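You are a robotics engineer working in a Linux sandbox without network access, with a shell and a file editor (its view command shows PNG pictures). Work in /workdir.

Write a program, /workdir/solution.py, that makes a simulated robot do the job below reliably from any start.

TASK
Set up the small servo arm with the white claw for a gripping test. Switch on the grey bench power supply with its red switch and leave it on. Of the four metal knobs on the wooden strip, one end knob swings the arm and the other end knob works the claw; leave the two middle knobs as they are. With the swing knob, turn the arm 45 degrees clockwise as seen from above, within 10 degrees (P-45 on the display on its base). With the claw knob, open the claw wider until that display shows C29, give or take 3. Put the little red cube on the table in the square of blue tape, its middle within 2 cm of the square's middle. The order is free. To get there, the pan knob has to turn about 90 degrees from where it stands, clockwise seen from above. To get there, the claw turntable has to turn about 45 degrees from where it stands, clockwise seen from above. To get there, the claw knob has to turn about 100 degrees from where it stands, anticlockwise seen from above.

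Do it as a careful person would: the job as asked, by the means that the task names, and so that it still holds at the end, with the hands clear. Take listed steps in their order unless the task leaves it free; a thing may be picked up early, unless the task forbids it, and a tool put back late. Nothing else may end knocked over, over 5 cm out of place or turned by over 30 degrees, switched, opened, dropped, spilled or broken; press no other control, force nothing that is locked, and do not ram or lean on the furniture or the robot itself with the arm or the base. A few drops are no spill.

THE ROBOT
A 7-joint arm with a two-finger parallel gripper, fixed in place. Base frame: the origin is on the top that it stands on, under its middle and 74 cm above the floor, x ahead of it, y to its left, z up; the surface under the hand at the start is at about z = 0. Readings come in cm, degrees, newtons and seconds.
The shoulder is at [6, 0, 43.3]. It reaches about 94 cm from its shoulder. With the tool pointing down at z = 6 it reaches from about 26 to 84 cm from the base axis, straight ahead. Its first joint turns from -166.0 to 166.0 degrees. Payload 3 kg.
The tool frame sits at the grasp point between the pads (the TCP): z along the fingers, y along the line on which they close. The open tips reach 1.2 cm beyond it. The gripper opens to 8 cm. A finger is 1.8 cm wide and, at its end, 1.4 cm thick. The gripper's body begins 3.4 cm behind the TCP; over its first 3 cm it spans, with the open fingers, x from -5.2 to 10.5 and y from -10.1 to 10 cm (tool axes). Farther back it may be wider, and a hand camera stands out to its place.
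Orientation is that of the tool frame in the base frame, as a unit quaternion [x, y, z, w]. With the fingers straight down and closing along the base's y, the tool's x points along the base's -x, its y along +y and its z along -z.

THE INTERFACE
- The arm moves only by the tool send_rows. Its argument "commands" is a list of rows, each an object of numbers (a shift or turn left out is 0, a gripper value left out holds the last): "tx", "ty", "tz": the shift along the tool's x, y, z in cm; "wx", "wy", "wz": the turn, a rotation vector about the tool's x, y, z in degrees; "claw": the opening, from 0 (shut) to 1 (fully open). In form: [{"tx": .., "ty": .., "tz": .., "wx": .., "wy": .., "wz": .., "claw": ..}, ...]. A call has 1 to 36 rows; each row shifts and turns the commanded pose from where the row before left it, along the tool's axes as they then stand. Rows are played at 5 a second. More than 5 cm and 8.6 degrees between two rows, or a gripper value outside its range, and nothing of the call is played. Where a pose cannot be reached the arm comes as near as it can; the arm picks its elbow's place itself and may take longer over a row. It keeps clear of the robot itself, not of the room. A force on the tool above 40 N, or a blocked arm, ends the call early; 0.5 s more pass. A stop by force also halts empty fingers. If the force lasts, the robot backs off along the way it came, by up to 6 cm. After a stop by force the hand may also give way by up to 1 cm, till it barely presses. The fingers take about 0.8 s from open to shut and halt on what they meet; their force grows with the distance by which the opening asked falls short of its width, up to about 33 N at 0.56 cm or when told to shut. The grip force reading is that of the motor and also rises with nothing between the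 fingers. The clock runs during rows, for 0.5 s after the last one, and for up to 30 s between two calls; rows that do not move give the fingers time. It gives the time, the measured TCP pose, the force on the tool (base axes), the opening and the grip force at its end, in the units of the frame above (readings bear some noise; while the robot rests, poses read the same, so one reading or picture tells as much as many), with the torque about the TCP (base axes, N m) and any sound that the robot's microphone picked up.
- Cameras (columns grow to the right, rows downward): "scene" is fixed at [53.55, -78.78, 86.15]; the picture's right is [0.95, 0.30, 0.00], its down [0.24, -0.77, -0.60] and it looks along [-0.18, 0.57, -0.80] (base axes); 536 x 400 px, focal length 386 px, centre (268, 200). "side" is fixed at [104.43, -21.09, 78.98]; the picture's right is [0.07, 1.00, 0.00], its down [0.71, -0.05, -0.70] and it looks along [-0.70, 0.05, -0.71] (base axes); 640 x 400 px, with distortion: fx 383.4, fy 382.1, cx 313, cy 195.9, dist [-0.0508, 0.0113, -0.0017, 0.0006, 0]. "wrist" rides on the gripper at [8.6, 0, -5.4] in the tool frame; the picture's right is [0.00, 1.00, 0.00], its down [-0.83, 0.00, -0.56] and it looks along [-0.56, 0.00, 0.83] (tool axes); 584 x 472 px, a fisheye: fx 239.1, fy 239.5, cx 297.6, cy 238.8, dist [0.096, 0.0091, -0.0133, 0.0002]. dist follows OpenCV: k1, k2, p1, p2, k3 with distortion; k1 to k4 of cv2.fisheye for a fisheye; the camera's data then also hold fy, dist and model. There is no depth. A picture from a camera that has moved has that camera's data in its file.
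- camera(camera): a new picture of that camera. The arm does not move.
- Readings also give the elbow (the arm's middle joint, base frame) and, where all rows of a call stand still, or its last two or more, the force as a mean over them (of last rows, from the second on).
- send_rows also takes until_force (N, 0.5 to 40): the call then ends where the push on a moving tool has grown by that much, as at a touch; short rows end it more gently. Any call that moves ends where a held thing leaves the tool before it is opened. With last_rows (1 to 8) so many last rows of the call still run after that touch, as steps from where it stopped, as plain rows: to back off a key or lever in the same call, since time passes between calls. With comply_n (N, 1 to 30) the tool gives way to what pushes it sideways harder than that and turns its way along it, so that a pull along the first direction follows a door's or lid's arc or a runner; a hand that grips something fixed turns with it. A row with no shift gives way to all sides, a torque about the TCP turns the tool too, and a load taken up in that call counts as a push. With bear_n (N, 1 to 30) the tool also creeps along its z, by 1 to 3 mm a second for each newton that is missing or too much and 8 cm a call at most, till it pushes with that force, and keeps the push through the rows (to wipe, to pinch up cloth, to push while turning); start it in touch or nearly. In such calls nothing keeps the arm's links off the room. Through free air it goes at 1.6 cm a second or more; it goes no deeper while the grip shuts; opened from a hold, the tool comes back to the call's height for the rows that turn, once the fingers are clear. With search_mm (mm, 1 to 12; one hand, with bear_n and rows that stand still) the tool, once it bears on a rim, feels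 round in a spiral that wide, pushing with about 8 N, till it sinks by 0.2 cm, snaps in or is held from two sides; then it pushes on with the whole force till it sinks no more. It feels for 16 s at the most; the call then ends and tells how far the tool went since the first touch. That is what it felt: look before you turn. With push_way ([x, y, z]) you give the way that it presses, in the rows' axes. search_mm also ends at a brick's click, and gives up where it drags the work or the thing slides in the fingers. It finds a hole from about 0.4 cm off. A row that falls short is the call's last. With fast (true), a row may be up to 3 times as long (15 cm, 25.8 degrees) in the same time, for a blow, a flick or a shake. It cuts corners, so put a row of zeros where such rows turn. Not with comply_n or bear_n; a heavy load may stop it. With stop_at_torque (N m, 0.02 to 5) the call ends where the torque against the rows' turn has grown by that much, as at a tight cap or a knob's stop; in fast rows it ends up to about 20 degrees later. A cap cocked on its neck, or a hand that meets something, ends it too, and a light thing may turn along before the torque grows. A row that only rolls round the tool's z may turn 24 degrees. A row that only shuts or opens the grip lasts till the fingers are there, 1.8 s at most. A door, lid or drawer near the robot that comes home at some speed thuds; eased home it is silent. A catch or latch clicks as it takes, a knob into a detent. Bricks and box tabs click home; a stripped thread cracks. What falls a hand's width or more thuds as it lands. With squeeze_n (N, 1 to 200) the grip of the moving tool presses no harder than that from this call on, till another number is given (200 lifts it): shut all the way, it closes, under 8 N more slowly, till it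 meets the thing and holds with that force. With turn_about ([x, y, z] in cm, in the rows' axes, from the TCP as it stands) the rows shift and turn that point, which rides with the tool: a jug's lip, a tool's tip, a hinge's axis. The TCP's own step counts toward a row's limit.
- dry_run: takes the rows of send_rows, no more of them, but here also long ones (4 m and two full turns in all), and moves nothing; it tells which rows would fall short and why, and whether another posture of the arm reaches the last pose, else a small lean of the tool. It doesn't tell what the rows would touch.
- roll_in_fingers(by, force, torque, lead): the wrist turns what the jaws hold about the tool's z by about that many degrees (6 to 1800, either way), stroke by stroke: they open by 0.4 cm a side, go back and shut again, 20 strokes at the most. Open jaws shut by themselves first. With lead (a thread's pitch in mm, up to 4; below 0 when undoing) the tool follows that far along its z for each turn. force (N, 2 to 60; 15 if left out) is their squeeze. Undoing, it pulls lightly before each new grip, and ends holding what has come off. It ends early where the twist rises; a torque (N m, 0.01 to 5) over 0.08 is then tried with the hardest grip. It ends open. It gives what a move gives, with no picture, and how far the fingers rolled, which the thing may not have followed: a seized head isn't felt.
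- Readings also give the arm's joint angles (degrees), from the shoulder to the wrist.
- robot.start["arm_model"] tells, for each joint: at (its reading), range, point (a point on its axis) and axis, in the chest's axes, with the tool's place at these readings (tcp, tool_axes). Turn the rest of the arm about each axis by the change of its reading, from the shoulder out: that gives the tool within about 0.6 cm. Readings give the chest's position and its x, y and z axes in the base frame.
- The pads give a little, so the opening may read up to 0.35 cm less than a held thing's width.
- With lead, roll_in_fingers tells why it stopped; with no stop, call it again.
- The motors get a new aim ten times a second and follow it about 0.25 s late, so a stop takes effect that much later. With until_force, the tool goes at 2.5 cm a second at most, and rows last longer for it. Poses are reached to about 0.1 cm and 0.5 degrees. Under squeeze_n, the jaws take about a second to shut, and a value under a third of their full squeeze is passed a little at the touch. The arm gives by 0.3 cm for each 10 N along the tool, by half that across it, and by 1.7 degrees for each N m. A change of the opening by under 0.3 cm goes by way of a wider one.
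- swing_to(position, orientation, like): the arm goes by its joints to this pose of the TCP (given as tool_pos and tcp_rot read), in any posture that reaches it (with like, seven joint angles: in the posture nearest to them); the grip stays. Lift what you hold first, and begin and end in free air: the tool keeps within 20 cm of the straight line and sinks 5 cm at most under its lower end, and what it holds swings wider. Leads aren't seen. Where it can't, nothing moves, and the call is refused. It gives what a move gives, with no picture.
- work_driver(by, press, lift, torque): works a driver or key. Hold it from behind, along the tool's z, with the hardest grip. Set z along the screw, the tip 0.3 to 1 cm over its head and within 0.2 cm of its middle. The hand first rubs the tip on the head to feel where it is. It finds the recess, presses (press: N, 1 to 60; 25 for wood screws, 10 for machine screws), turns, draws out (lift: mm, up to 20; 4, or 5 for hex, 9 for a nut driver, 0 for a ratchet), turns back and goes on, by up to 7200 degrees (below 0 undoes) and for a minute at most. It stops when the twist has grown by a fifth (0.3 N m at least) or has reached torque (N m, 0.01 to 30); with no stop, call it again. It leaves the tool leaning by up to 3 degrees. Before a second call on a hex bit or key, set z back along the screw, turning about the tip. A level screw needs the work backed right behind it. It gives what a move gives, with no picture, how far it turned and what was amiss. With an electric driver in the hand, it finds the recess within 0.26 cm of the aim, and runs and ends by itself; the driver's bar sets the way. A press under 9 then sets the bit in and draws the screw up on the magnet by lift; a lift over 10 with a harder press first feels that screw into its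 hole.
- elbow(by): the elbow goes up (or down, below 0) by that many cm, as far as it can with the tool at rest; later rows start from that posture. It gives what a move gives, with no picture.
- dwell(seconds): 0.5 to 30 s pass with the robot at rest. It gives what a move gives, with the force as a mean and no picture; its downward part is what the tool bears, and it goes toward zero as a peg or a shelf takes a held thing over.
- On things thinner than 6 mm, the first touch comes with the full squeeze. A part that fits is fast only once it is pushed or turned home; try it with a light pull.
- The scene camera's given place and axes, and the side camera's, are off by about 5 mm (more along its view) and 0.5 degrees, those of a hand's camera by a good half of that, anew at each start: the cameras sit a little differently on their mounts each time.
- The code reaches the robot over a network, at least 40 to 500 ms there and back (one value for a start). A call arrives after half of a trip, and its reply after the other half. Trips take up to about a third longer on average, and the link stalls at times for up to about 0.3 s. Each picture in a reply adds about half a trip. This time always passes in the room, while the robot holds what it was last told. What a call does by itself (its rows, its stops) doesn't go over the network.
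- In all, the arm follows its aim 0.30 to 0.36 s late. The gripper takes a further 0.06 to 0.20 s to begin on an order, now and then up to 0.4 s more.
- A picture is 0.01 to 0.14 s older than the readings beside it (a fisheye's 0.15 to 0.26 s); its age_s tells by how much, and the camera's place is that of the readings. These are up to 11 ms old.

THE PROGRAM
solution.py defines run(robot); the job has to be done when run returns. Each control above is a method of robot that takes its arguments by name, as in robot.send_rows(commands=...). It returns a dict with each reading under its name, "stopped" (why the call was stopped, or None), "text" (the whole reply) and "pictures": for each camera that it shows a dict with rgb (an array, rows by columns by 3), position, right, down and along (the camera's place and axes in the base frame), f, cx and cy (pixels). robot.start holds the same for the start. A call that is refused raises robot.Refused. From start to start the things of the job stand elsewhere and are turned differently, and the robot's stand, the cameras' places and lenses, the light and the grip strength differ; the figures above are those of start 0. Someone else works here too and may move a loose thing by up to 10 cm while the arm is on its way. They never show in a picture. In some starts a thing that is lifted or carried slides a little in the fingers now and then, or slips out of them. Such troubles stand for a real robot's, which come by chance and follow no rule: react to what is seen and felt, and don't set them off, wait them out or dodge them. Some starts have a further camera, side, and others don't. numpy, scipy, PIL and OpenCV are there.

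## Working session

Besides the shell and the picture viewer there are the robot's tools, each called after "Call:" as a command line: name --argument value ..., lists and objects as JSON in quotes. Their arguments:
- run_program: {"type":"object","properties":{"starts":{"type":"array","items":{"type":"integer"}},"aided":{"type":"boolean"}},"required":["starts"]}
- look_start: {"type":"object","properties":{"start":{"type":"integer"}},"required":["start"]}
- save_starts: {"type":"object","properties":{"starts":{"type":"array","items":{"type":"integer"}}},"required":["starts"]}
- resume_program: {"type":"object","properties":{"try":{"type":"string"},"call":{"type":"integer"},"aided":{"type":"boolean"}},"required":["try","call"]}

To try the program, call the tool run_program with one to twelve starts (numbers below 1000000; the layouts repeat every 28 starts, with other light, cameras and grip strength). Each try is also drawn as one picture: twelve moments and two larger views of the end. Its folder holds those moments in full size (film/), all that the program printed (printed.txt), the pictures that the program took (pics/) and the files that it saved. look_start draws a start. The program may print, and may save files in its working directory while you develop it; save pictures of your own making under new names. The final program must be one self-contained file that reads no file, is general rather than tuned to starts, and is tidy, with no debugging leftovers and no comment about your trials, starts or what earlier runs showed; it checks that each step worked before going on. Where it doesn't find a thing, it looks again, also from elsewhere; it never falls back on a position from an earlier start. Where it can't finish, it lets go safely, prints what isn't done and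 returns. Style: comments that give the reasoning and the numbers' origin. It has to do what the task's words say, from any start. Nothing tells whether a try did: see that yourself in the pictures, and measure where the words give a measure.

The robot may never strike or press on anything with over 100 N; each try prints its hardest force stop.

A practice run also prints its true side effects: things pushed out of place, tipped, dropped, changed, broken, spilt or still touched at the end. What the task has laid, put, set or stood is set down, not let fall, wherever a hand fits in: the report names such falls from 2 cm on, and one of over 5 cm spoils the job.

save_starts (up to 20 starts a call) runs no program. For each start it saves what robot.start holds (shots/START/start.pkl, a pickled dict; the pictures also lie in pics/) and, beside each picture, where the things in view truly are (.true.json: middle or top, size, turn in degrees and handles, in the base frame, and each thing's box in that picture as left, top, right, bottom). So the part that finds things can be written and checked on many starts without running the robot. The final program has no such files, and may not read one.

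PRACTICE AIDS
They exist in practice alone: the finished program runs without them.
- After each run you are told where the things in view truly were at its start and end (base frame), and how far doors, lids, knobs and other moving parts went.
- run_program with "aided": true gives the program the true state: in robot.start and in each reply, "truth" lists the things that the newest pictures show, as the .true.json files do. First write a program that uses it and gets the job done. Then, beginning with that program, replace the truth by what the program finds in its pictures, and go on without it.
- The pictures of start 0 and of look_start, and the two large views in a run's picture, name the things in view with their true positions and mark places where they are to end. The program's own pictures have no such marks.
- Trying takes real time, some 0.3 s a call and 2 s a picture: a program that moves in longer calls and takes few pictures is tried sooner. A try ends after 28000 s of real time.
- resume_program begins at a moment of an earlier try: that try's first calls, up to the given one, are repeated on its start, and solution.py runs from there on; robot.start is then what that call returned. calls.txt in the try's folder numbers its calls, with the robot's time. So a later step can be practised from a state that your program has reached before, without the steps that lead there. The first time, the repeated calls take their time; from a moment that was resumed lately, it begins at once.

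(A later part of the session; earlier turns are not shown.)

Call:
run_program --starts '[141,173,203,235,264,293,323,352]'

```text
start 141: the program ran to its end; ended at 270 s after 152 calls; force stops 0; side effects: none; picture: runs/015_start141/film.png
truly, at the start (base frame, cm): power switch middle [76.8, 1.2, 8.1], turned to -12.0 degrees (shut -12.0, open 12.0); pan knob middle [8.1, -42.6, 2.9], turned to 0.0 degrees (shut -150.0, open 150.0); claw turntable middle [46.5, -30.9, 7.5], turned to -0.0 degrees (shut -75.0, open 75.0); claw knob middle [15.6, -36.7, 2.9], turned to 0.0 degrees (shut -150.0, open 150.0); test cube middle [57.9, -27.1, 0.8], turned 159.0 degrees; taped square top [61.8, -30.5, 0.0], turned 0.0 degrees; claw boom middle [51.2, -31.4, 8.6], turned to -0.0 degrees (shut -25.0, open 50.0); servo lead rig plug middle [41.3, -28.4, 2.2], turned 0.0 degrees; servo claw rig middle [46.5, -30.5, 2.5], turned 0.0 degrees; claw wrist middle [56.5, -31.1, 7.5], turned to 0.0 degrees (shut -75.0, open 75.0); tilt knob middle [13.1, -38.7, 2.9], turned to -50.0 degrees (shut -150.0, open 150.0); servo lead middle [19.8, -25.7, 2.0]; roll knob middle [10.6, -40.6, 2.9], turned to -0.0 degrees (shut -150.0, open 150.0); claw finger middle [60.4, -32.5, 8.8], turned to 17.5 degrees (shut 0.0, open 35.0); knob board middle [11.3, -37.8, 2.0], turned 38.0 degrees; crocodile clip middle [11.2, -29.2, 5.3], turned -52.0 degrees
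truly, at the end (base frame, cm): power switch middle [76.8, 1.2, 8.1], turned to 12.0 degrees (shut -12.0, open 12.0); pan knob middle [8.3, -42.6, 2.9], turned to -86.6 degrees (shut -150.0, open 150.0); claw turntable middle [46.3, -30.8, 7.5], turned to -42.9 degrees (shut -75.0, open 75.0); claw knob middle [15.7, -36.6, 2.9], turned to 97.8 degrees (shut -150.0, open 150.0); test cube middle [61.9, -30.5, 0.8], turned 151.0 degrees; taped square top [61.8, -30.5, 0.0], turned 0.0 degrees; claw thumb middle [58.2, -37.9, 8.8], turned to 29.0 degrees (shut 0.0, open 35.0); claw wrist middle [53.4, -37.8, 7.5], turned to 0.0 degrees (shut -75.0, open 75.0); claw finger middle [54.7, -41.7, 8.8], turned to 29.0 degrees (shut 0.0, open 35.0); claw boom middle [49.3, -34.4, 8.6], turned to -0.0 degrees (shut -25.0, open 50.0); servo claw rig middle [46.5, -30.5, 2.5], turned 0.0 degrees; small bolt middle [79.3, -23.3, 0.7], turned 160.0 degrees; servo lead rig plug middle [41.3, -28.4, 2.2], turned 0.0 degrees; green test lead middle [46.0, -16.9, 2.3]; small bolt middle [79.9, -21.9, 0.7], turned -160.0 degrees; small bolt middle [79.6, -20.7, 0.7], turned 24.0 degrees
truly, parts that move: power switch turns from -12 (shut) to 12 (open) degrees: -12 at the start, -12 to 12 on the way, 12 at the end; pan knob turns from -150 (shut) to 150 (open) degrees: 0 at the start, -86.6 to 0.1 on the way, -86.6 at the end; claw turntable turns from -75 (shut) to 75 (open) degrees: -0 at the start, -42.9 to -0 on the way, -42.9 at the end; claw knob turns from -150 (shut) to 150 (open) degrees: 0 at the start, 0 to 97.8 on the way, 97.8 at the end; claw boom turns from -25 (shut) to 50 (open) degrees: -0 at the start, -0 to -0 on the way, -0 at the end; claw wrist turns from -75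 (shut) to 75 (open) degrees: 0 at the start, 0 to 0 on the way, 0 at the end; tilt knob turns from -150 (shut) to 150 (open) degrees: -50 at the start, -50 to -50 on the way, -50 at the end; roll knob turns from -150 (shut) to 150 (open) degrees: -0 at the start, -0 to -0 on the way, -0 at the end
Done: the supply is on, the display shows P-43 and C29, and the cube is in the square.

start 173: the program ran to its end; ended at 346 s after 189 calls; force stops 0; side effects: none; picture: runs/015_start173/film.png
truly, at the start (base frame, cm): power switch middle [76.8, 1.2, 8.1], turned to -12.0 degrees (shut -12.0, open 12.0); claw turntable middle [46.5, -30.9, 7.5], turned to -0.0 degrees (shut -75.0, open 75.0); test cube middle [65.0, -29.0, 0.8], turned -47.0 degrees; taped square top [61.8, -30.5, 0.0], turned 0.0 degrees; white test lead middle [48.9, -12.1, 2.2]; green test lead middle [46.0, -16.9, 2.3]; flux remover bottle middle [57.4, 12.8, 58.2], turned 10.0 degrees; banana plug middle [76.0, 7.0, 9.1], turned 0.0 degrees; servo lead rig plug middle [41.3, -28.4, 2.2], turned 0.0 degrees; claw boom middle [51.2, -31.4, 8.6], turned to -0.0 degrees (shut -25.0, open 50.0); parts jar middle [74.0, 11.0, 50.5], turned 0.0 degrees; flux remover bottle trigger middle [54.4, 12.3, 65.0], turned to -0.0 degrees (shut 0.0, open 20.0); claw thumb middle [60.4, -28.5, 8.8], turned to 17.5 degrees (shut 0.0, open 35.0); claw wrist middle [56.5, -31.1, 7.5], turned to 0.0 degrees (shut -75.0, open 75.0); banana plug middle [80.8, 7.0, 9.1], turned 0.0 degrees; servo claw rig middle [46.5, -30.5, 2.5], turned 0.0 degrees
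truly, at the end (base frame, cm): power switch middle [76.8, 1.2, 8.1], turned to 12.0 degrees (shut -12.0, open 12.0); claw turntable middle [46.2, -30.7, 7.5], turned to -46.2 degrees (shut -75.0, open 75.0); test cube middle [62.0, -30.3, 0.8], turned -30.0 degrees; taped square top [61.8, -30.5, 0.0], turned 0.0 degrees; claw thumb middle [57.8, -38.5, 8.8], turned to 28.7 degrees (shut 0.0, open 35.0); claw wrist middle [53.0, -38.2, 7.5], turned to 0.0 degrees (shut -75.0, open 75.0); claw boom middle [49.1, -34.5, 8.6], turned to -0.0 degrees (shut -25.0, open 50.0); claw finger middle [54.1, -42.1, 8.8], turned to 28.7 degrees (shut 0.0, open 35.0); servo claw rig middle [46.5, -30.5, 2.5], turned 0.0 degrees; small bolt middle [79.3, -23.3, 0.7], turned 160.0 degrees; servo lead rig plug middle [41.3, -28.4, 2.2], turned 0.0 degrees; small bolt middle [79.9, -21.9, 0.7], turned -160.0 degrees; green test lead middle [46.0, -16.9, 2.3]; small bolt middle [79.6, -20.7, 0.7], turned 24.0 degrees; screw dish middle [81.0, -22.0, 1.3], turned 0.0 degrees; small bolt middle [81.5, -23.9, 0.7], turned 8.0 degrees
truly, parts that move: power switch turns from -12 (shut) to 12 (open) degrees: -12 at the start, -12 to 12 on the way, 12 at the end; claw turntable turns from -75 (shut) to 75 (open) degrees: -0 at the start, -46.2 to -0 on the way, -46.2 at the end; claw boom turns from -25 (shut) to 50 (open) degrees: -0 at the start, -0 to -0 on the way, -0 at the end; flux remover bottle trigger turns from 0 (shut) to 20 (open) degrees: -0 at the start, -0 to -0 on the way, -0 at the end; claw thumb turns from 0 (shut) to 35 (open) degrees: 17.5 at the start, 17.5 to 28.7 on the way, 28.7 at the end; claw wrist turns from -75 (shut) to 75 (open) degrees: 0 at the start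, 0 to 0 on the way, 0 at the end; claw finger turns from 0 (shut) to 35 (open) degrees: 17.5 at the start, 17.5 to 28.7 on the way, 28.7 at the end; voltage dial turns from 0 (shut) to 270 (open) degrees: 112.5 at the start, 112.5 to 112.5 on the way, 112.5 at the end
Done: the supply is on, the display shows P-46 and C29, and the cube is in the square.

start 203: the program ran to its end; ended at 296 s after 162 calls; force stops 0; side effects: none; picture: runs/015_start203/film.png
truly, at the start (base frame, cm): power switch middle [76.8, 1.2, 8.1], turned to -12.0 degrees (shut -12.0, open 12.0); pan knob middle [8.1, -42.6, 2.9], turned to 0.0 degrees (shut -150.0, open 150.0); claw turntable middle [46.5, -30.9, 7.5], turned to -0.0 degrees (shut -75.0, open 75.0); claw knob middle [15.6, -36.7, 2.9], turned to 0.0 degrees (shut -150.0, open 150.0); test cube middle [65.8, -28.1, 0.8], turned -151.0 degrees; taped square top [61.8, -30.5, 0.0], turned 0.0 degrees; claw boom middle [51.2, -31.4, 8.6], turned to -0.0 degrees (shut -25.0, open 50.0); servo lead middle [19.8, -25.7, 2.0]; crocodile clip middle [11.2, -29.2, 5.3], turned -52.0 degrees; capacitor middle [6.4, -27.6, 7.4], turned -52.0 degrees; tilt knob middle [13.1, -38.7, 2.9], turned to -50.0 degrees (shut -150.0, open 150.0); tilt wire middle [7.0, -30.1, 6.1]; servo claw rig middle [46.5, -30.5, 2.5], turned 0.0 degrees; claw wire middle [5.6, -33.4, 5.8]; roll knob middle [10.6, -40.6, 2.9], turned to -0.0 degrees (shut -150.0, open 150.0); knob board middle [11.3, -37.8, 2.0], turned 38.0 degrees
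truly, at the end (base frame, cm): power switch middle [76.8, 1.2, 8.1], turned to 12.0 degrees (shut -12.0, open 12.0); claw turntable middle [46.3, -30.8, 7.5], turned to -43.7 degrees (shut -75.0, open 75.0); test cube middle [61.8, -30.5, 0.8], turned 150.0 degrees; taped square top [61.8, -30.5, 0.0], turned 0.0 degrees; claw thumb middle [58.1, -38.0, 8.8], turned to 28.9 degrees (shut 0.0, open 35.0); claw wrist middle [53.3, -37.9, 7.5], turned to 0.0 degrees (shut -75.0, open 75.0); claw boom middle [49.2, -34.4, 8.6], turned to -0.0 degrees (shut -25.0, open 50.0); claw finger middle [54.5, -41.8, 8.8], turned to 28.9 degrees (shut 0.0, open 35.0); servo claw rig middle [46.5, -30.5, 2.5], turned 0.0 degrees; small bolt middle [79.3, -23.3, 0.7], turned 160.0 degrees; servo lead rig plug middle [41.3, -28.4, 2.2], turned 0.0 degrees; green test lead middle [46.0, -16.9, 2.3]; small bolt middle [79.9, -21.9, 0.7], turned -160.0 degrees; small bolt middle [79.6, -20.7, 0.7], turned 24.0 degrees; screw dish middle [81.0, -22.0, 1.3], turned 0.0 degrees; small bolt middle [81.5, -23.9, 0.7], turned 8.0 degrees
truly, parts that move: power switch turns from -12 (shut) to 12 (open) degrees: -12 at the start, -12 to 12 on the way, 12 at the end; pan knob turns from -150 (shut) to 150 (open) degrees: 0 at the start, -87.6 to 0 on the way, -87.5 at the end; claw turntable turns from -75 (shut) to 75 (open) degrees: -0 at the start, -43.7 to -0 on the way, -43.7 at the end; claw knob turns from -150 (shut) to 150 (open) degrees: 0 at the start, 0 to 95.3 on the way, 95.3 at the end; claw boom turns from -25 (shut) to 50 (open) degrees: -0 at the start, -0 to -0 on the way, -0 at the end; tilt knob turns from -150 (shut) to 150 (open) degrees: -50 at the start, -50 to -50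 on the way, -50 at the end; roll knob turns from -150 (shut) to 150 (open) degrees: -0 at the start, -0 to -0 on the way, -0 at the end; claw thumb turns from 0 (shut) to 35 (open) degrees: 17.5 at the start, 17.5 to 28.9 on the way, 28.9 at the end
Done: the supply is on, the display shows P-44 and C29, and the cube is in the square.

start 235: the program ran to its end; ended at 600 s after 326 calls; force stops 0; side effects: none; picture: runs/015_start235/film.png
truly, at the start (base frame, cm): power switch middle [76.8, 1.2, 8.1], turned to -12.0 degrees (shut -12.0, open 12.0); claw turntable middle [46.5, -30.9, 7.5], turned to -0.0 degrees (shut -75.0, open 75.0); test cube middle [60.2, -36.0, 0.8], turned 118.0 degrees; taped square top [61.8, -30.5, 0.0], turned 0.0 degrees; white test lead middle [48.9, -12.1, 2.2]; green test lead middle [46.0, -16.9, 2.3]; banana plug middle [76.0, 7.0, 9.1], turned 0.0 degrees; servo lead rig plug middle [41.3, -28.4, 2.2], turned 0.0 degrees; banana plug middle [80.8, 7.0, 9.1], turned 0.0 degrees; claw boom middle [51.2, -31.4, 8.6], turned to -0.0 degrees (shut -25.0, open 50.0); claw thumb middle [60.4, -28.5, 8.8], turned to 17.5 degrees (shut 0.0, open 35.0); claw wrist middle [56.5, -31.1, 7.5], turned to 0.0 degrees (shut -75.0, open 75.0)
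truly, at the end (base frame, cm): power switch middle [76.8, 1.2, 8.1], turned to 12.0 degrees (shut -12.0, open 12.0); claw turntable middle [46.2, -30.8, 7.5], turned to -43.8 degrees (shut -75.0, open 75.0); test cube middle [62.0, -30.8, 0.8], turned 136.0 degrees; taped square top [61.8, -30.5, 0.0], turned 0.0 degrees; claw thumb middle [58.1, -38.0, 8.8], turned to 28.7 degrees (shut 0.0, open 35.0); claw wrist middle [53.3, -37.9, 7.5], turned to 0.0 degrees (shut -75.0, open 75.0); claw finger middle [54.5, -41.8, 8.8], turned to 28.7 degrees (shut 0.0, open 35.0); claw boom middle [49.2, -34.4, 8.6], turned to -0.1 degrees (shut -25.0, open 50.0); servo claw rig middle [46.5, -30.5, 2.5], turned 0.0 degrees; small bolt middle [79.3, -23.3, 0.7], turned 160.0 degrees; small bolt middle [79.9, -21.9, 0.7], turned -160.0 degrees; servo lead rig plug middle [41.3, -28.4, 2.2], turned 0.0 degrees; green test lead middle [46.0, -16.9, 2.3]; small bolt middle [79.6, -20.7, 0.7], turned 24.0 degrees; small bolt middle [81.5, -23.9, 0.7], turned 8.0 degrees; screw dish middle [81.0, -22.0, 1.3], turned 0.0 degrees
truly, parts that move: power switch turns from -12 (shut) to 12 (open) degrees: -12 at the start, -12 to 12 on the way, 12 at the end; claw turntable turns from -75 (shut) to 75 (open) degrees: -0 at the start, -44.6 to 50.2 on the way, -43.8 at the end; claw boom turns from -25 (shut) to 50 (open) degrees: -0 at the start, -0.1 to -0 on the way, -0.1 at the end; claw thumb turns from 0 (shut) to 35 (open) degrees: 17.5 at the start, 17.5 to 28.7 on the way, 28.7 at the end; claw wrist turns from -75 (shut) to 75 (open) degrees: 0 at the start, 0 to 0 on the way, 0 at the end; claw finger turns from 0 (shut) to 35 (open) degrees: 17.5 at the start, 17.5 to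 28.7 on the way, 28.7 at the end; voltage dial turns from 0 (shut) to 270 (open) degrees: 112.5 at the start, 112.5 to 112.5 on the way, 112.5 at the end; claw knob turns from -150 (shut) to 150 (open) degrees: 0 at the start, -0.1 to 92.5 on the way, 92.5 at the end
Done: the supply is on, the display shows P-44 and C29, and the cube is in the square.

start 264: the program ran to its end; ended at 283 s after 162 calls; force stops 0; side effects: none; picture: runs/015_start264/film.png
truly, at the start (base frame, cm): power switch middle [76.8, 1.2, 8.1], turned to -12.0 degrees (shut -12.0, open 12.0); pan knob middle [8.1, -42.6, 2.9], turned to 0.0 degrees (shut -150.0, open 150.0); claw turntable middle [46.5, -30.9, 7.5], turned to -0.0 degrees (shut -75.0, open 75.0); claw knob middle [15.6, -36.7, 2.9], turned to 0.0 degrees (shut -150.0, open 150.0); test cube middle [72.2, -33.5, 0.8], turned 130.0 degrees; taped square top [61.8, -30.5, 0.0], turned 0.0 degrees; roll knob middle [10.6, -40.6, 2.9], turned to -0.0 degrees (shut -150.0, open 150.0); tilt knob middle [13.1, -38.7, 2.9], turned to -50.0 degrees (shut -150.0, open 150.0); knob board middle [11.3, -37.8, 2.0], turned 38.0 degrees; crocodile clip middle [3.8, -35.0, 6.0], turned -52.0 degrees; claw wire middle [5.6, -33.4, 5.8]; roll wire middle [3.4, -34.7, 5.3]; pan wire middle [3.5, -34.5, 5.4]; tilt wire middle [7.0, -30.1, 6.1]; crocodile clip middle [11.2, -29.2, 5.3], turned -52.0 degrees; capacitor middle [6.4, -27.6, 7.4], turned -52.0 degrees
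truly, at the end (base frame, cm): power switch middle [76.8, 1.2, 8.1], turned to 12.0 degrees (shut -12.0, open 12.0); claw turntable middle [46.3, -30.8, 7.5], turned to -42.0 degrees (shut -75.0, open 75.0); test cube middle [62.0, -30.3, 0.8], turned 61.0 degrees; taped square top [61.8, -30.5, 0.0], turned 0.0 degrees; claw thumb middle [58.3, -37.7, 8.8], turned to 28.9 degrees (shut 0.0, open 35.0); claw wrist middle [53.5, -37.7, 7.5], turned to 0.0 degrees (shut -75.0, open 75.0); claw finger middle [54.9, -41.5, 8.8], turned to 28.9 degrees (shut 0.0, open 35.0); claw boom middle [49.3, -34.3, 8.6], turned to -0.0 degrees (shut -25.0, open 50.0); servo claw rig middle [46.5, -30.5, 2.5], turned 0.0 degrees; small bolt middle [79.3, -23.3, 0.7], turned 160.0 degrees; servo lead rig plug middle [41.3, -28.4, 2.2], turned 0.0 degrees; small bolt middle [79.9, -21.9, 0.7], turned -160.0 degrees; green test lead middle [46.0, -16.9, 2.3]; small bolt middle [79.6, -20.7, 0.7], turned 24.0 degrees; screw dish middle [81.0, -22.0, 1.3], turned 0.0 degrees; small bolt middle [81.5, -23.9, 0.7], turned 8.0 degrees
truly, parts that move: power switch turns from -12 (shut) to 12 (open) degrees: -12 at the start, -12 to 12 on the way, 12 at the end; pan knob turns from -150 (shut) to 150 (open) degrees: 0 at the start, -85.2 to 3 on the way, -85.1 at the end; claw turntable turns from -75 (shut) to 75 (open) degrees: -0 at the start, -42 to 2 on the way, -42 at the end; claw knob turns from -150 (shut) to 150 (open) degrees: 0 at the start, 0 to 94.9 on the way, 94.9 at the end; roll knob turns from -150 (shut) to 150 (open) degrees: -0 at the start, -0 to -0 on the way, -0 at the end; tilt knob turns from -150 (shut) to 150 (open) degrees: -50 at the start, -50 to -50 on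 the way, -50 at the end; voltage dial turns from 0 (shut) to 270 (open) degrees: 112.5 at the start, 112.5 to 112.5 on the way, 112.5 at the end; claw thumb turns from 0 (shut) to 35 (open) degrees: 17.5 at the start, 17.5 to 28.9 on the way, 28.9 at the end
Done: the supply is on, the display shows P-42 and C29, and the cube is in the square.

start 293: the program ran to its end; ended at 353 s after 206 calls; force stops 0; side effects: none; picture: runs/015_start293/film.png
truly, at the start (base frame, cm): power switch middle [71.8, 1.2, 8.1], turned to -12.0 degrees (shut -12.0, open 12.0); claw turntable middle [41.5, -30.9, 7.5], turned to -0.0 degrees (shut -75.0, open 75.0); test cube middle [51.2, -11.4, 0.8], turned -94.0 degrees; taped square top [56.8, -30.5, 0.0], turned 0.0 degrees; white test lead middle [43.9, -12.1, 2.2]; green test lead middle [41.0, -16.9, 2.3]; claw boom middle [46.2, -31.4, 8.6], turned to -0.0 degrees (shut -25.0, open 50.0); claw thumb middle [55.4, -28.5, 8.8], turned to 17.5 degrees (shut 0.0, open 35.0); servo lead rig plug middle [36.3, -28.4, 2.2], turned 0.0 degrees; claw wrist middle [51.5, -31.1, 7.5], turned to 0.0 degrees (shut -75.0, open 75.0); banana plug middle [71.0, 7.0, 9.1], turned 0.0 degrees; servo claw rig middle [41.5, -30.5, 2.5], turned 0.0 degrees; claw finger middle [55.4, -32.5, 8.8], turned to 17.5 degrees (shut 0.0, open 35.0); flux remover bottle middle [52.4, 12.8, 58.2], turned 10.0 degrees; banana plug middle [75.8, 7.0, 9.1], turned 0.0 degrees; bench power supply middle [76.0, 2.1, 4.2], turned 0.0 degrees
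truly, at the end (base frame, cm): power switch middle [71.8, 1.2, 8.1], turned to 12.0 degrees (shut -12.0, open 12.0); claw turntable middle [41.3, -30.8, 7.5], turned to -41.9 degrees (shut -75.0, open 75.0); test cube middle [56.8, -30.3, 0.8], turned 30.0 degrees; taped square top [56.8, -30.5, 0.0], turned 0.0 degrees; claw thumb middle [53.4, -37.7, 8.8], turned to 28.8 degrees (shut 0.0, open 35.0); claw wrist middle [48.5, -37.6, 7.5], turned to 0.0 degrees (shut -75.0, open 75.0); claw boom middle [44.3, -34.3, 8.6], turned to -0.0 degrees (shut -25.0, open 50.0); claw finger middle [49.9, -41.5, 8.8], turned to 28.8 degrees (shut 0.0, open 35.0); servo claw rig middle [41.5, -30.5, 2.5], turned 0.0 degrees; small bolt middle [74.3, -23.3, 0.7], turned 160.0 degrees; servo lead rig plug middle [36.3, -28.4, 2.2], turned 0.0 degrees; green test lead middle [41.0, -16.9, 2.3]; small bolt middle [74.9, -21.9, 0.7], turned -160.0 degrees; small bolt middle [74.6, -20.7, 0.7], turned 24.0 degrees; screw dish middle [76.0, -22.0, 1.3], turned 0.0 degrees; small bolt middle [76.5, -23.9, 0.7], turned 8.0 degrees
truly, parts that move: power switch turns from -12 (shut) to 12 (open) degrees: -12 at the start, -12 to 12 on the way, 12 at the end; claw turntable turns from -75 (shut) to 75 (open) degrees: -0 at the start, -41.9 to -0 on the way, -41.9 at the end; claw boom turns from -25 (shut) to 50 (open) degrees: -0 at the start, -0 to -0 on the way, -0 at the end; claw thumb turns from 0 (shut) to 35 (open) degrees: 17.5 at the start, 17.5 to 28.8 on the way, 28.8 at the end; claw wrist turns from -75 (shut) to 75 (open) degrees: 0 at the start, 0 to 0 on the way, 0 at the end; claw finger turns from 0 (shut) to 35 (open) degrees: 17.5 at the start, 17.5 to 28.8 on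 the way, 28.8 at the end; voltage dial turns from 0 (shut) to 270 (open) degrees: 112.5 at the start, 112.5 to 112.5 on the way, 112.5 at the end; claw knob turns from -150 (shut) to 150 (open) degrees: 0 at the start, -0.1 to 106.6 on the way, 106.6 at the end
Done: the supply is on, the display shows P-42 and C29, and the cube is in the square.

start 323: the program ran to its end; ended at 349 s after 188 calls; force stops 0; side effects: none; picture: runs/015_start323/film.png
truly, at the start (base frame, cm): power switch middle [71.8, 1.2, 8.1], turned to -12.0 degrees (shut -12.0, open 12.0); claw turntable middle [41.5, -30.9, 7.5], turned to -0.0 degrees (shut -75.0, open 75.0); test cube middle [61.7, -39.3, 0.8], turned -48.0 degrees; taped square top [56.8, -30.5, 0.0], turned 0.0 degrees; white test lead middle [43.9, -12.1, 2.2]; green test lead middle [41.0, -16.9, 2.3]; flux remover bottle middle [52.4, 12.8, 58.2], turned 10.0 degrees; claw thumb middle [55.4, -28.5, 8.8], turned to 17.5 degrees (shut 0.0, open 35.0); parts jar middle [69.0, 11.0, 50.5], turned 0.0 degrees; banana plug middle [71.0, 7.0, 9.1], turned 0.0 degrees; claw boom middle [46.2, -31.4, 8.6], turned to -0.0 degrees (shut -25.0, open 50.0); claw wrist middle [51.5, -31.1, 7.5], turned to 0.0 degrees (shut -75.0, open 75.0); claw finger middle [55.4, -32.5, 8.8], turned to 17.5 degrees (shut 0.0, open 35.0); servo lead rig plug middle [36.3, -28.4, 2.2], turned 0.0 degrees; banana plug middle [75.8, 7.0, 9.1], turned 0.0 degrees; voltage dial middle [78.5, 0.3, 8.9], turned to 112.5 degrees (shut 0.0, open 270.0)
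truly, at the end (base frame, cm): power switch middle [71.8, 1.2, 8.1], turned to 12.0 degrees (shut -12.0, open 12.0); claw turntable middle [41.2, -30.8, 7.5], turned to -44.7 degrees (shut -75.0, open 75.0); test cube middle [56.7, -30.5, 0.8], turned -73.0 degrees; taped square top [56.8, -30.5, 0.0], turned 0.0 degrees; claw thumb middle [53.0, -38.2, 8.8], turned to 28.7 degrees (shut 0.0, open 35.0); claw wrist middle [48.2, -38.0, 7.5], turned to 0.0 degrees (shut -75.0, open 75.0); claw boom middle [44.2, -34.4, 8.6], turned to -0.0 degrees (shut -25.0, open 50.0); claw finger middle [49.3, -41.9, 8.8], turned to 28.7 degrees (shut 0.0, open 35.0); servo claw rig middle [41.5, -30.5, 2.5], turned 0.0 degrees; small bolt middle [74.3, -23.3, 0.7], turned 160.0 degrees; servo lead rig plug middle [36.3, -28.4, 2.2], turned 0.0 degrees; green test lead middle [41.0, -16.9, 2.3]; small bolt middle [74.9, -21.9, 0.7], turned -160.0 degrees; small bolt middle [74.6, -20.7, 0.7], turned 24.0 degrees; screw dish middle [76.0, -22.0, 1.3], turned 0.0 degrees; small bolt middle [76.5, -23.9, 0.7], turned 8.0 degrees
truly, parts that move: power switch turns from -12 (shut) to 12 (open) degrees: -12 at the start, -12 to 12 on the way, 12 at the end; claw turntable turns from -75 (shut) to 75 (open) degrees: -0 at the start, -44.7 to -0 on the way, -44.7 at the end; claw thumb turns from 0 (shut) to 35 (open) degrees: 17.5 at the start, 17.5 to 28.7 on the way, 28.7 at the end; claw boom turns from -25 (shut) to 50 (open) degrees: -0 at the start, -0 to -0 on the way, -0 at the end; claw wrist turns from -75 (shut) to 75 (open) degrees: 0 at the start, 0 to 0 on the way, 0 at the end; claw finger turns from 0 (shut) to 35 (open) degrees: 17.5 at the start, 17.5 to 28.7 on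 the way, 28.7 at the end; voltage dial turns from 0 (shut) to 270 (open) degrees: 112.5 at the start, 112.5 to 112.5 on the way, 112.5 at the end; pan knob turns from -150 (shut) to 150 (open) degrees: 0 at the start, -89.9 to 1.9 on the way, -89.9 at the end
Done: the supply is on, the display shows P-45 and C29, and the cube is in the square.

start 352: the program ran to its end; ended at 420 s after 211 calls; force stops 0; side effects: none; picture: runs/015_start352/film.png
truly, at the start (base frame, cm): power switch middle [76.8, 1.2, 8.1], turned to -12.0 degrees (shut -12.0, open 12.0); claw turntable middle [46.5, -30.9, 7.5], turned to -0.0 degrees (shut -75.0, open 75.0); claw knob middle [15.6, -36.7, 2.9], turned to 0.0 degrees (shut -150.0, open 150.0); test cube middle [58.1, -28.8, 0.8], turned 54.0 degrees; taped square top [61.8, -30.5, 0.0], turned 0.0 degrees; claw boom middle [51.2, -31.4, 8.6], turned to -0.0 degrees (shut -25.0, open 50.0); servo lead rig plug middle [41.3, -28.4, 2.2], turned 0.0 degrees; green test lead middle [46.0, -16.9, 2.3]; claw wrist middle [56.5, -31.1, 7.5], turned to 0.0 degrees (shut -75.0, open 75.0); servo claw rig middle [46.5, -30.5, 2.5], turned 0.0 degrees; white test lead middle [48.9, -12.1, 2.2]; claw thumb middle [60.4, -28.5, 8.8], turned to 17.5 degrees (shut 0.0, open 35.0); claw finger middle [60.4, -32.5, 8.8], turned to 17.5 degrees (shut 0.0, open 35.0); servo lead middle [19.8, -25.7, 2.0]; crocodile clip middle [11.2, -29.2, 5.3], turned -52.0 degrees; tilt wire middle [7.0, -30.1, 6.1]
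truly, at the end (base frame, cm): power switch middle [76.8, 1.2, 8.1], turned to 12.0 degrees (shut -12.0, open 12.0); claw turntable middle [46.2, -30.7, 7.5], turned to -46.5 degrees (shut -75.0, open 75.0); test cube middle [61.9, -30.4, 0.8], turned 60.0 degrees; taped square top [61.8, -30.5, 0.0], turned 0.0 degrees; claw thumb middle [57.8, -38.6, 8.8], turned to 28.9 degrees (shut 0.0, open 35.0); claw wrist middle [52.9, -38.2, 7.5], turned to 0.0 degrees (shut -75.0, open 75.0); claw boom middle [49.0, -34.5, 8.6], turned to -0.0 degrees (shut -25.0, open 50.0); claw finger middle [54.0, -42.2, 8.8], turned to 28.9 degrees (shut 0.0, open 35.0); servo claw rig middle [46.5, -30.5, 2.5], turned 0.0 degrees; small bolt middle [79.3, -23.3, 0.7], turned 160.0 degrees; servo lead rig plug middle [41.3, -28.4, 2.2], turned 0.0 degrees; small bolt middle [79.9, -21.9, 0.7], turned -160.0 degrees; green test lead middle [46.0, -16.9, 2.3]; small bolt middle [79.6, -20.7, 0.7], turned 24.0 degrees; screw dish middle [81.0, -22.0, 1.3], turned 0.0 degrees; small bolt middle [81.5, -23.9, 0.7], turned 8.0 degrees
truly, parts that move: power switch turns from -12 (shut) to 12 (open) degrees: -12 at the start, -12 to 12 on the way, 12 at the end; claw turntable turns from -75 (shut) to 75 (open) degrees: -0 at the start, -46.5 to -0 on the way, -46.5 at the end; claw knob turns from -150 (shut) to 150 (open) degrees: 0 at the start, -0.6 to 107.7 on the way, 107.6 at the end; claw boom turns from -25 (shut) to 50 (open) degrees: -0 at the start, -0 to -0 on the way, -0 at the end; claw wrist turns from -75 (shut) to 75 (open) degrees: 0 at the start, 0 to 0 on the way, 0 at the end; claw thumb turns from 0 (shut) to 35 (open) degrees: 17.5 at the start, 17.5 to 28.9 on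 the way, 28.9 at the end; claw finger turns from 0 (shut) to 35 (open) degrees: 17.5 at the start, 17.5 to 28.9 on the way, 28.9 at the end; voltage dial turns from 0 (shut) to 270 (open) degrees: 112.5 at the start, 112.5 to 112.5 on the way, 112.5 at the end
Done: the supply is on, the display shows P-47 and C29, and the cube is in the square.
```

```bash
cd /workdir; md5sum solution.py runs/015_start235/solution.py; cat runs/015_start*/printed.txt
```

```text
6fc1a0a40d1a52098682945343f53843  solution.py
6fc1a0a40d1a52098682945343f53843  runs/015_start235/solution.py
Done: the supply is on, the display shows P-43 and C29, and the cube is in the square.
Done: the supply is on, the display shows P-46 and C29, and the cube is in the square.
Done: the supply is on, the display shows P-44 and C29, and the cube is in the square.
Done: the supply is on, the display shows P-44 and C29, and the cube is in the square.
Done: the supply is on, the display shows P-42 and C29, and the cube is in the square.
Done: the supply is on, the display shows P-42 and C29, and the cube is in the square.
Done: the supply is on, the display shows P-45 and C29, and the cube is in the square.
Done: the supply is on, the display shows P-47 and C29, and the cube is in the square.
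```

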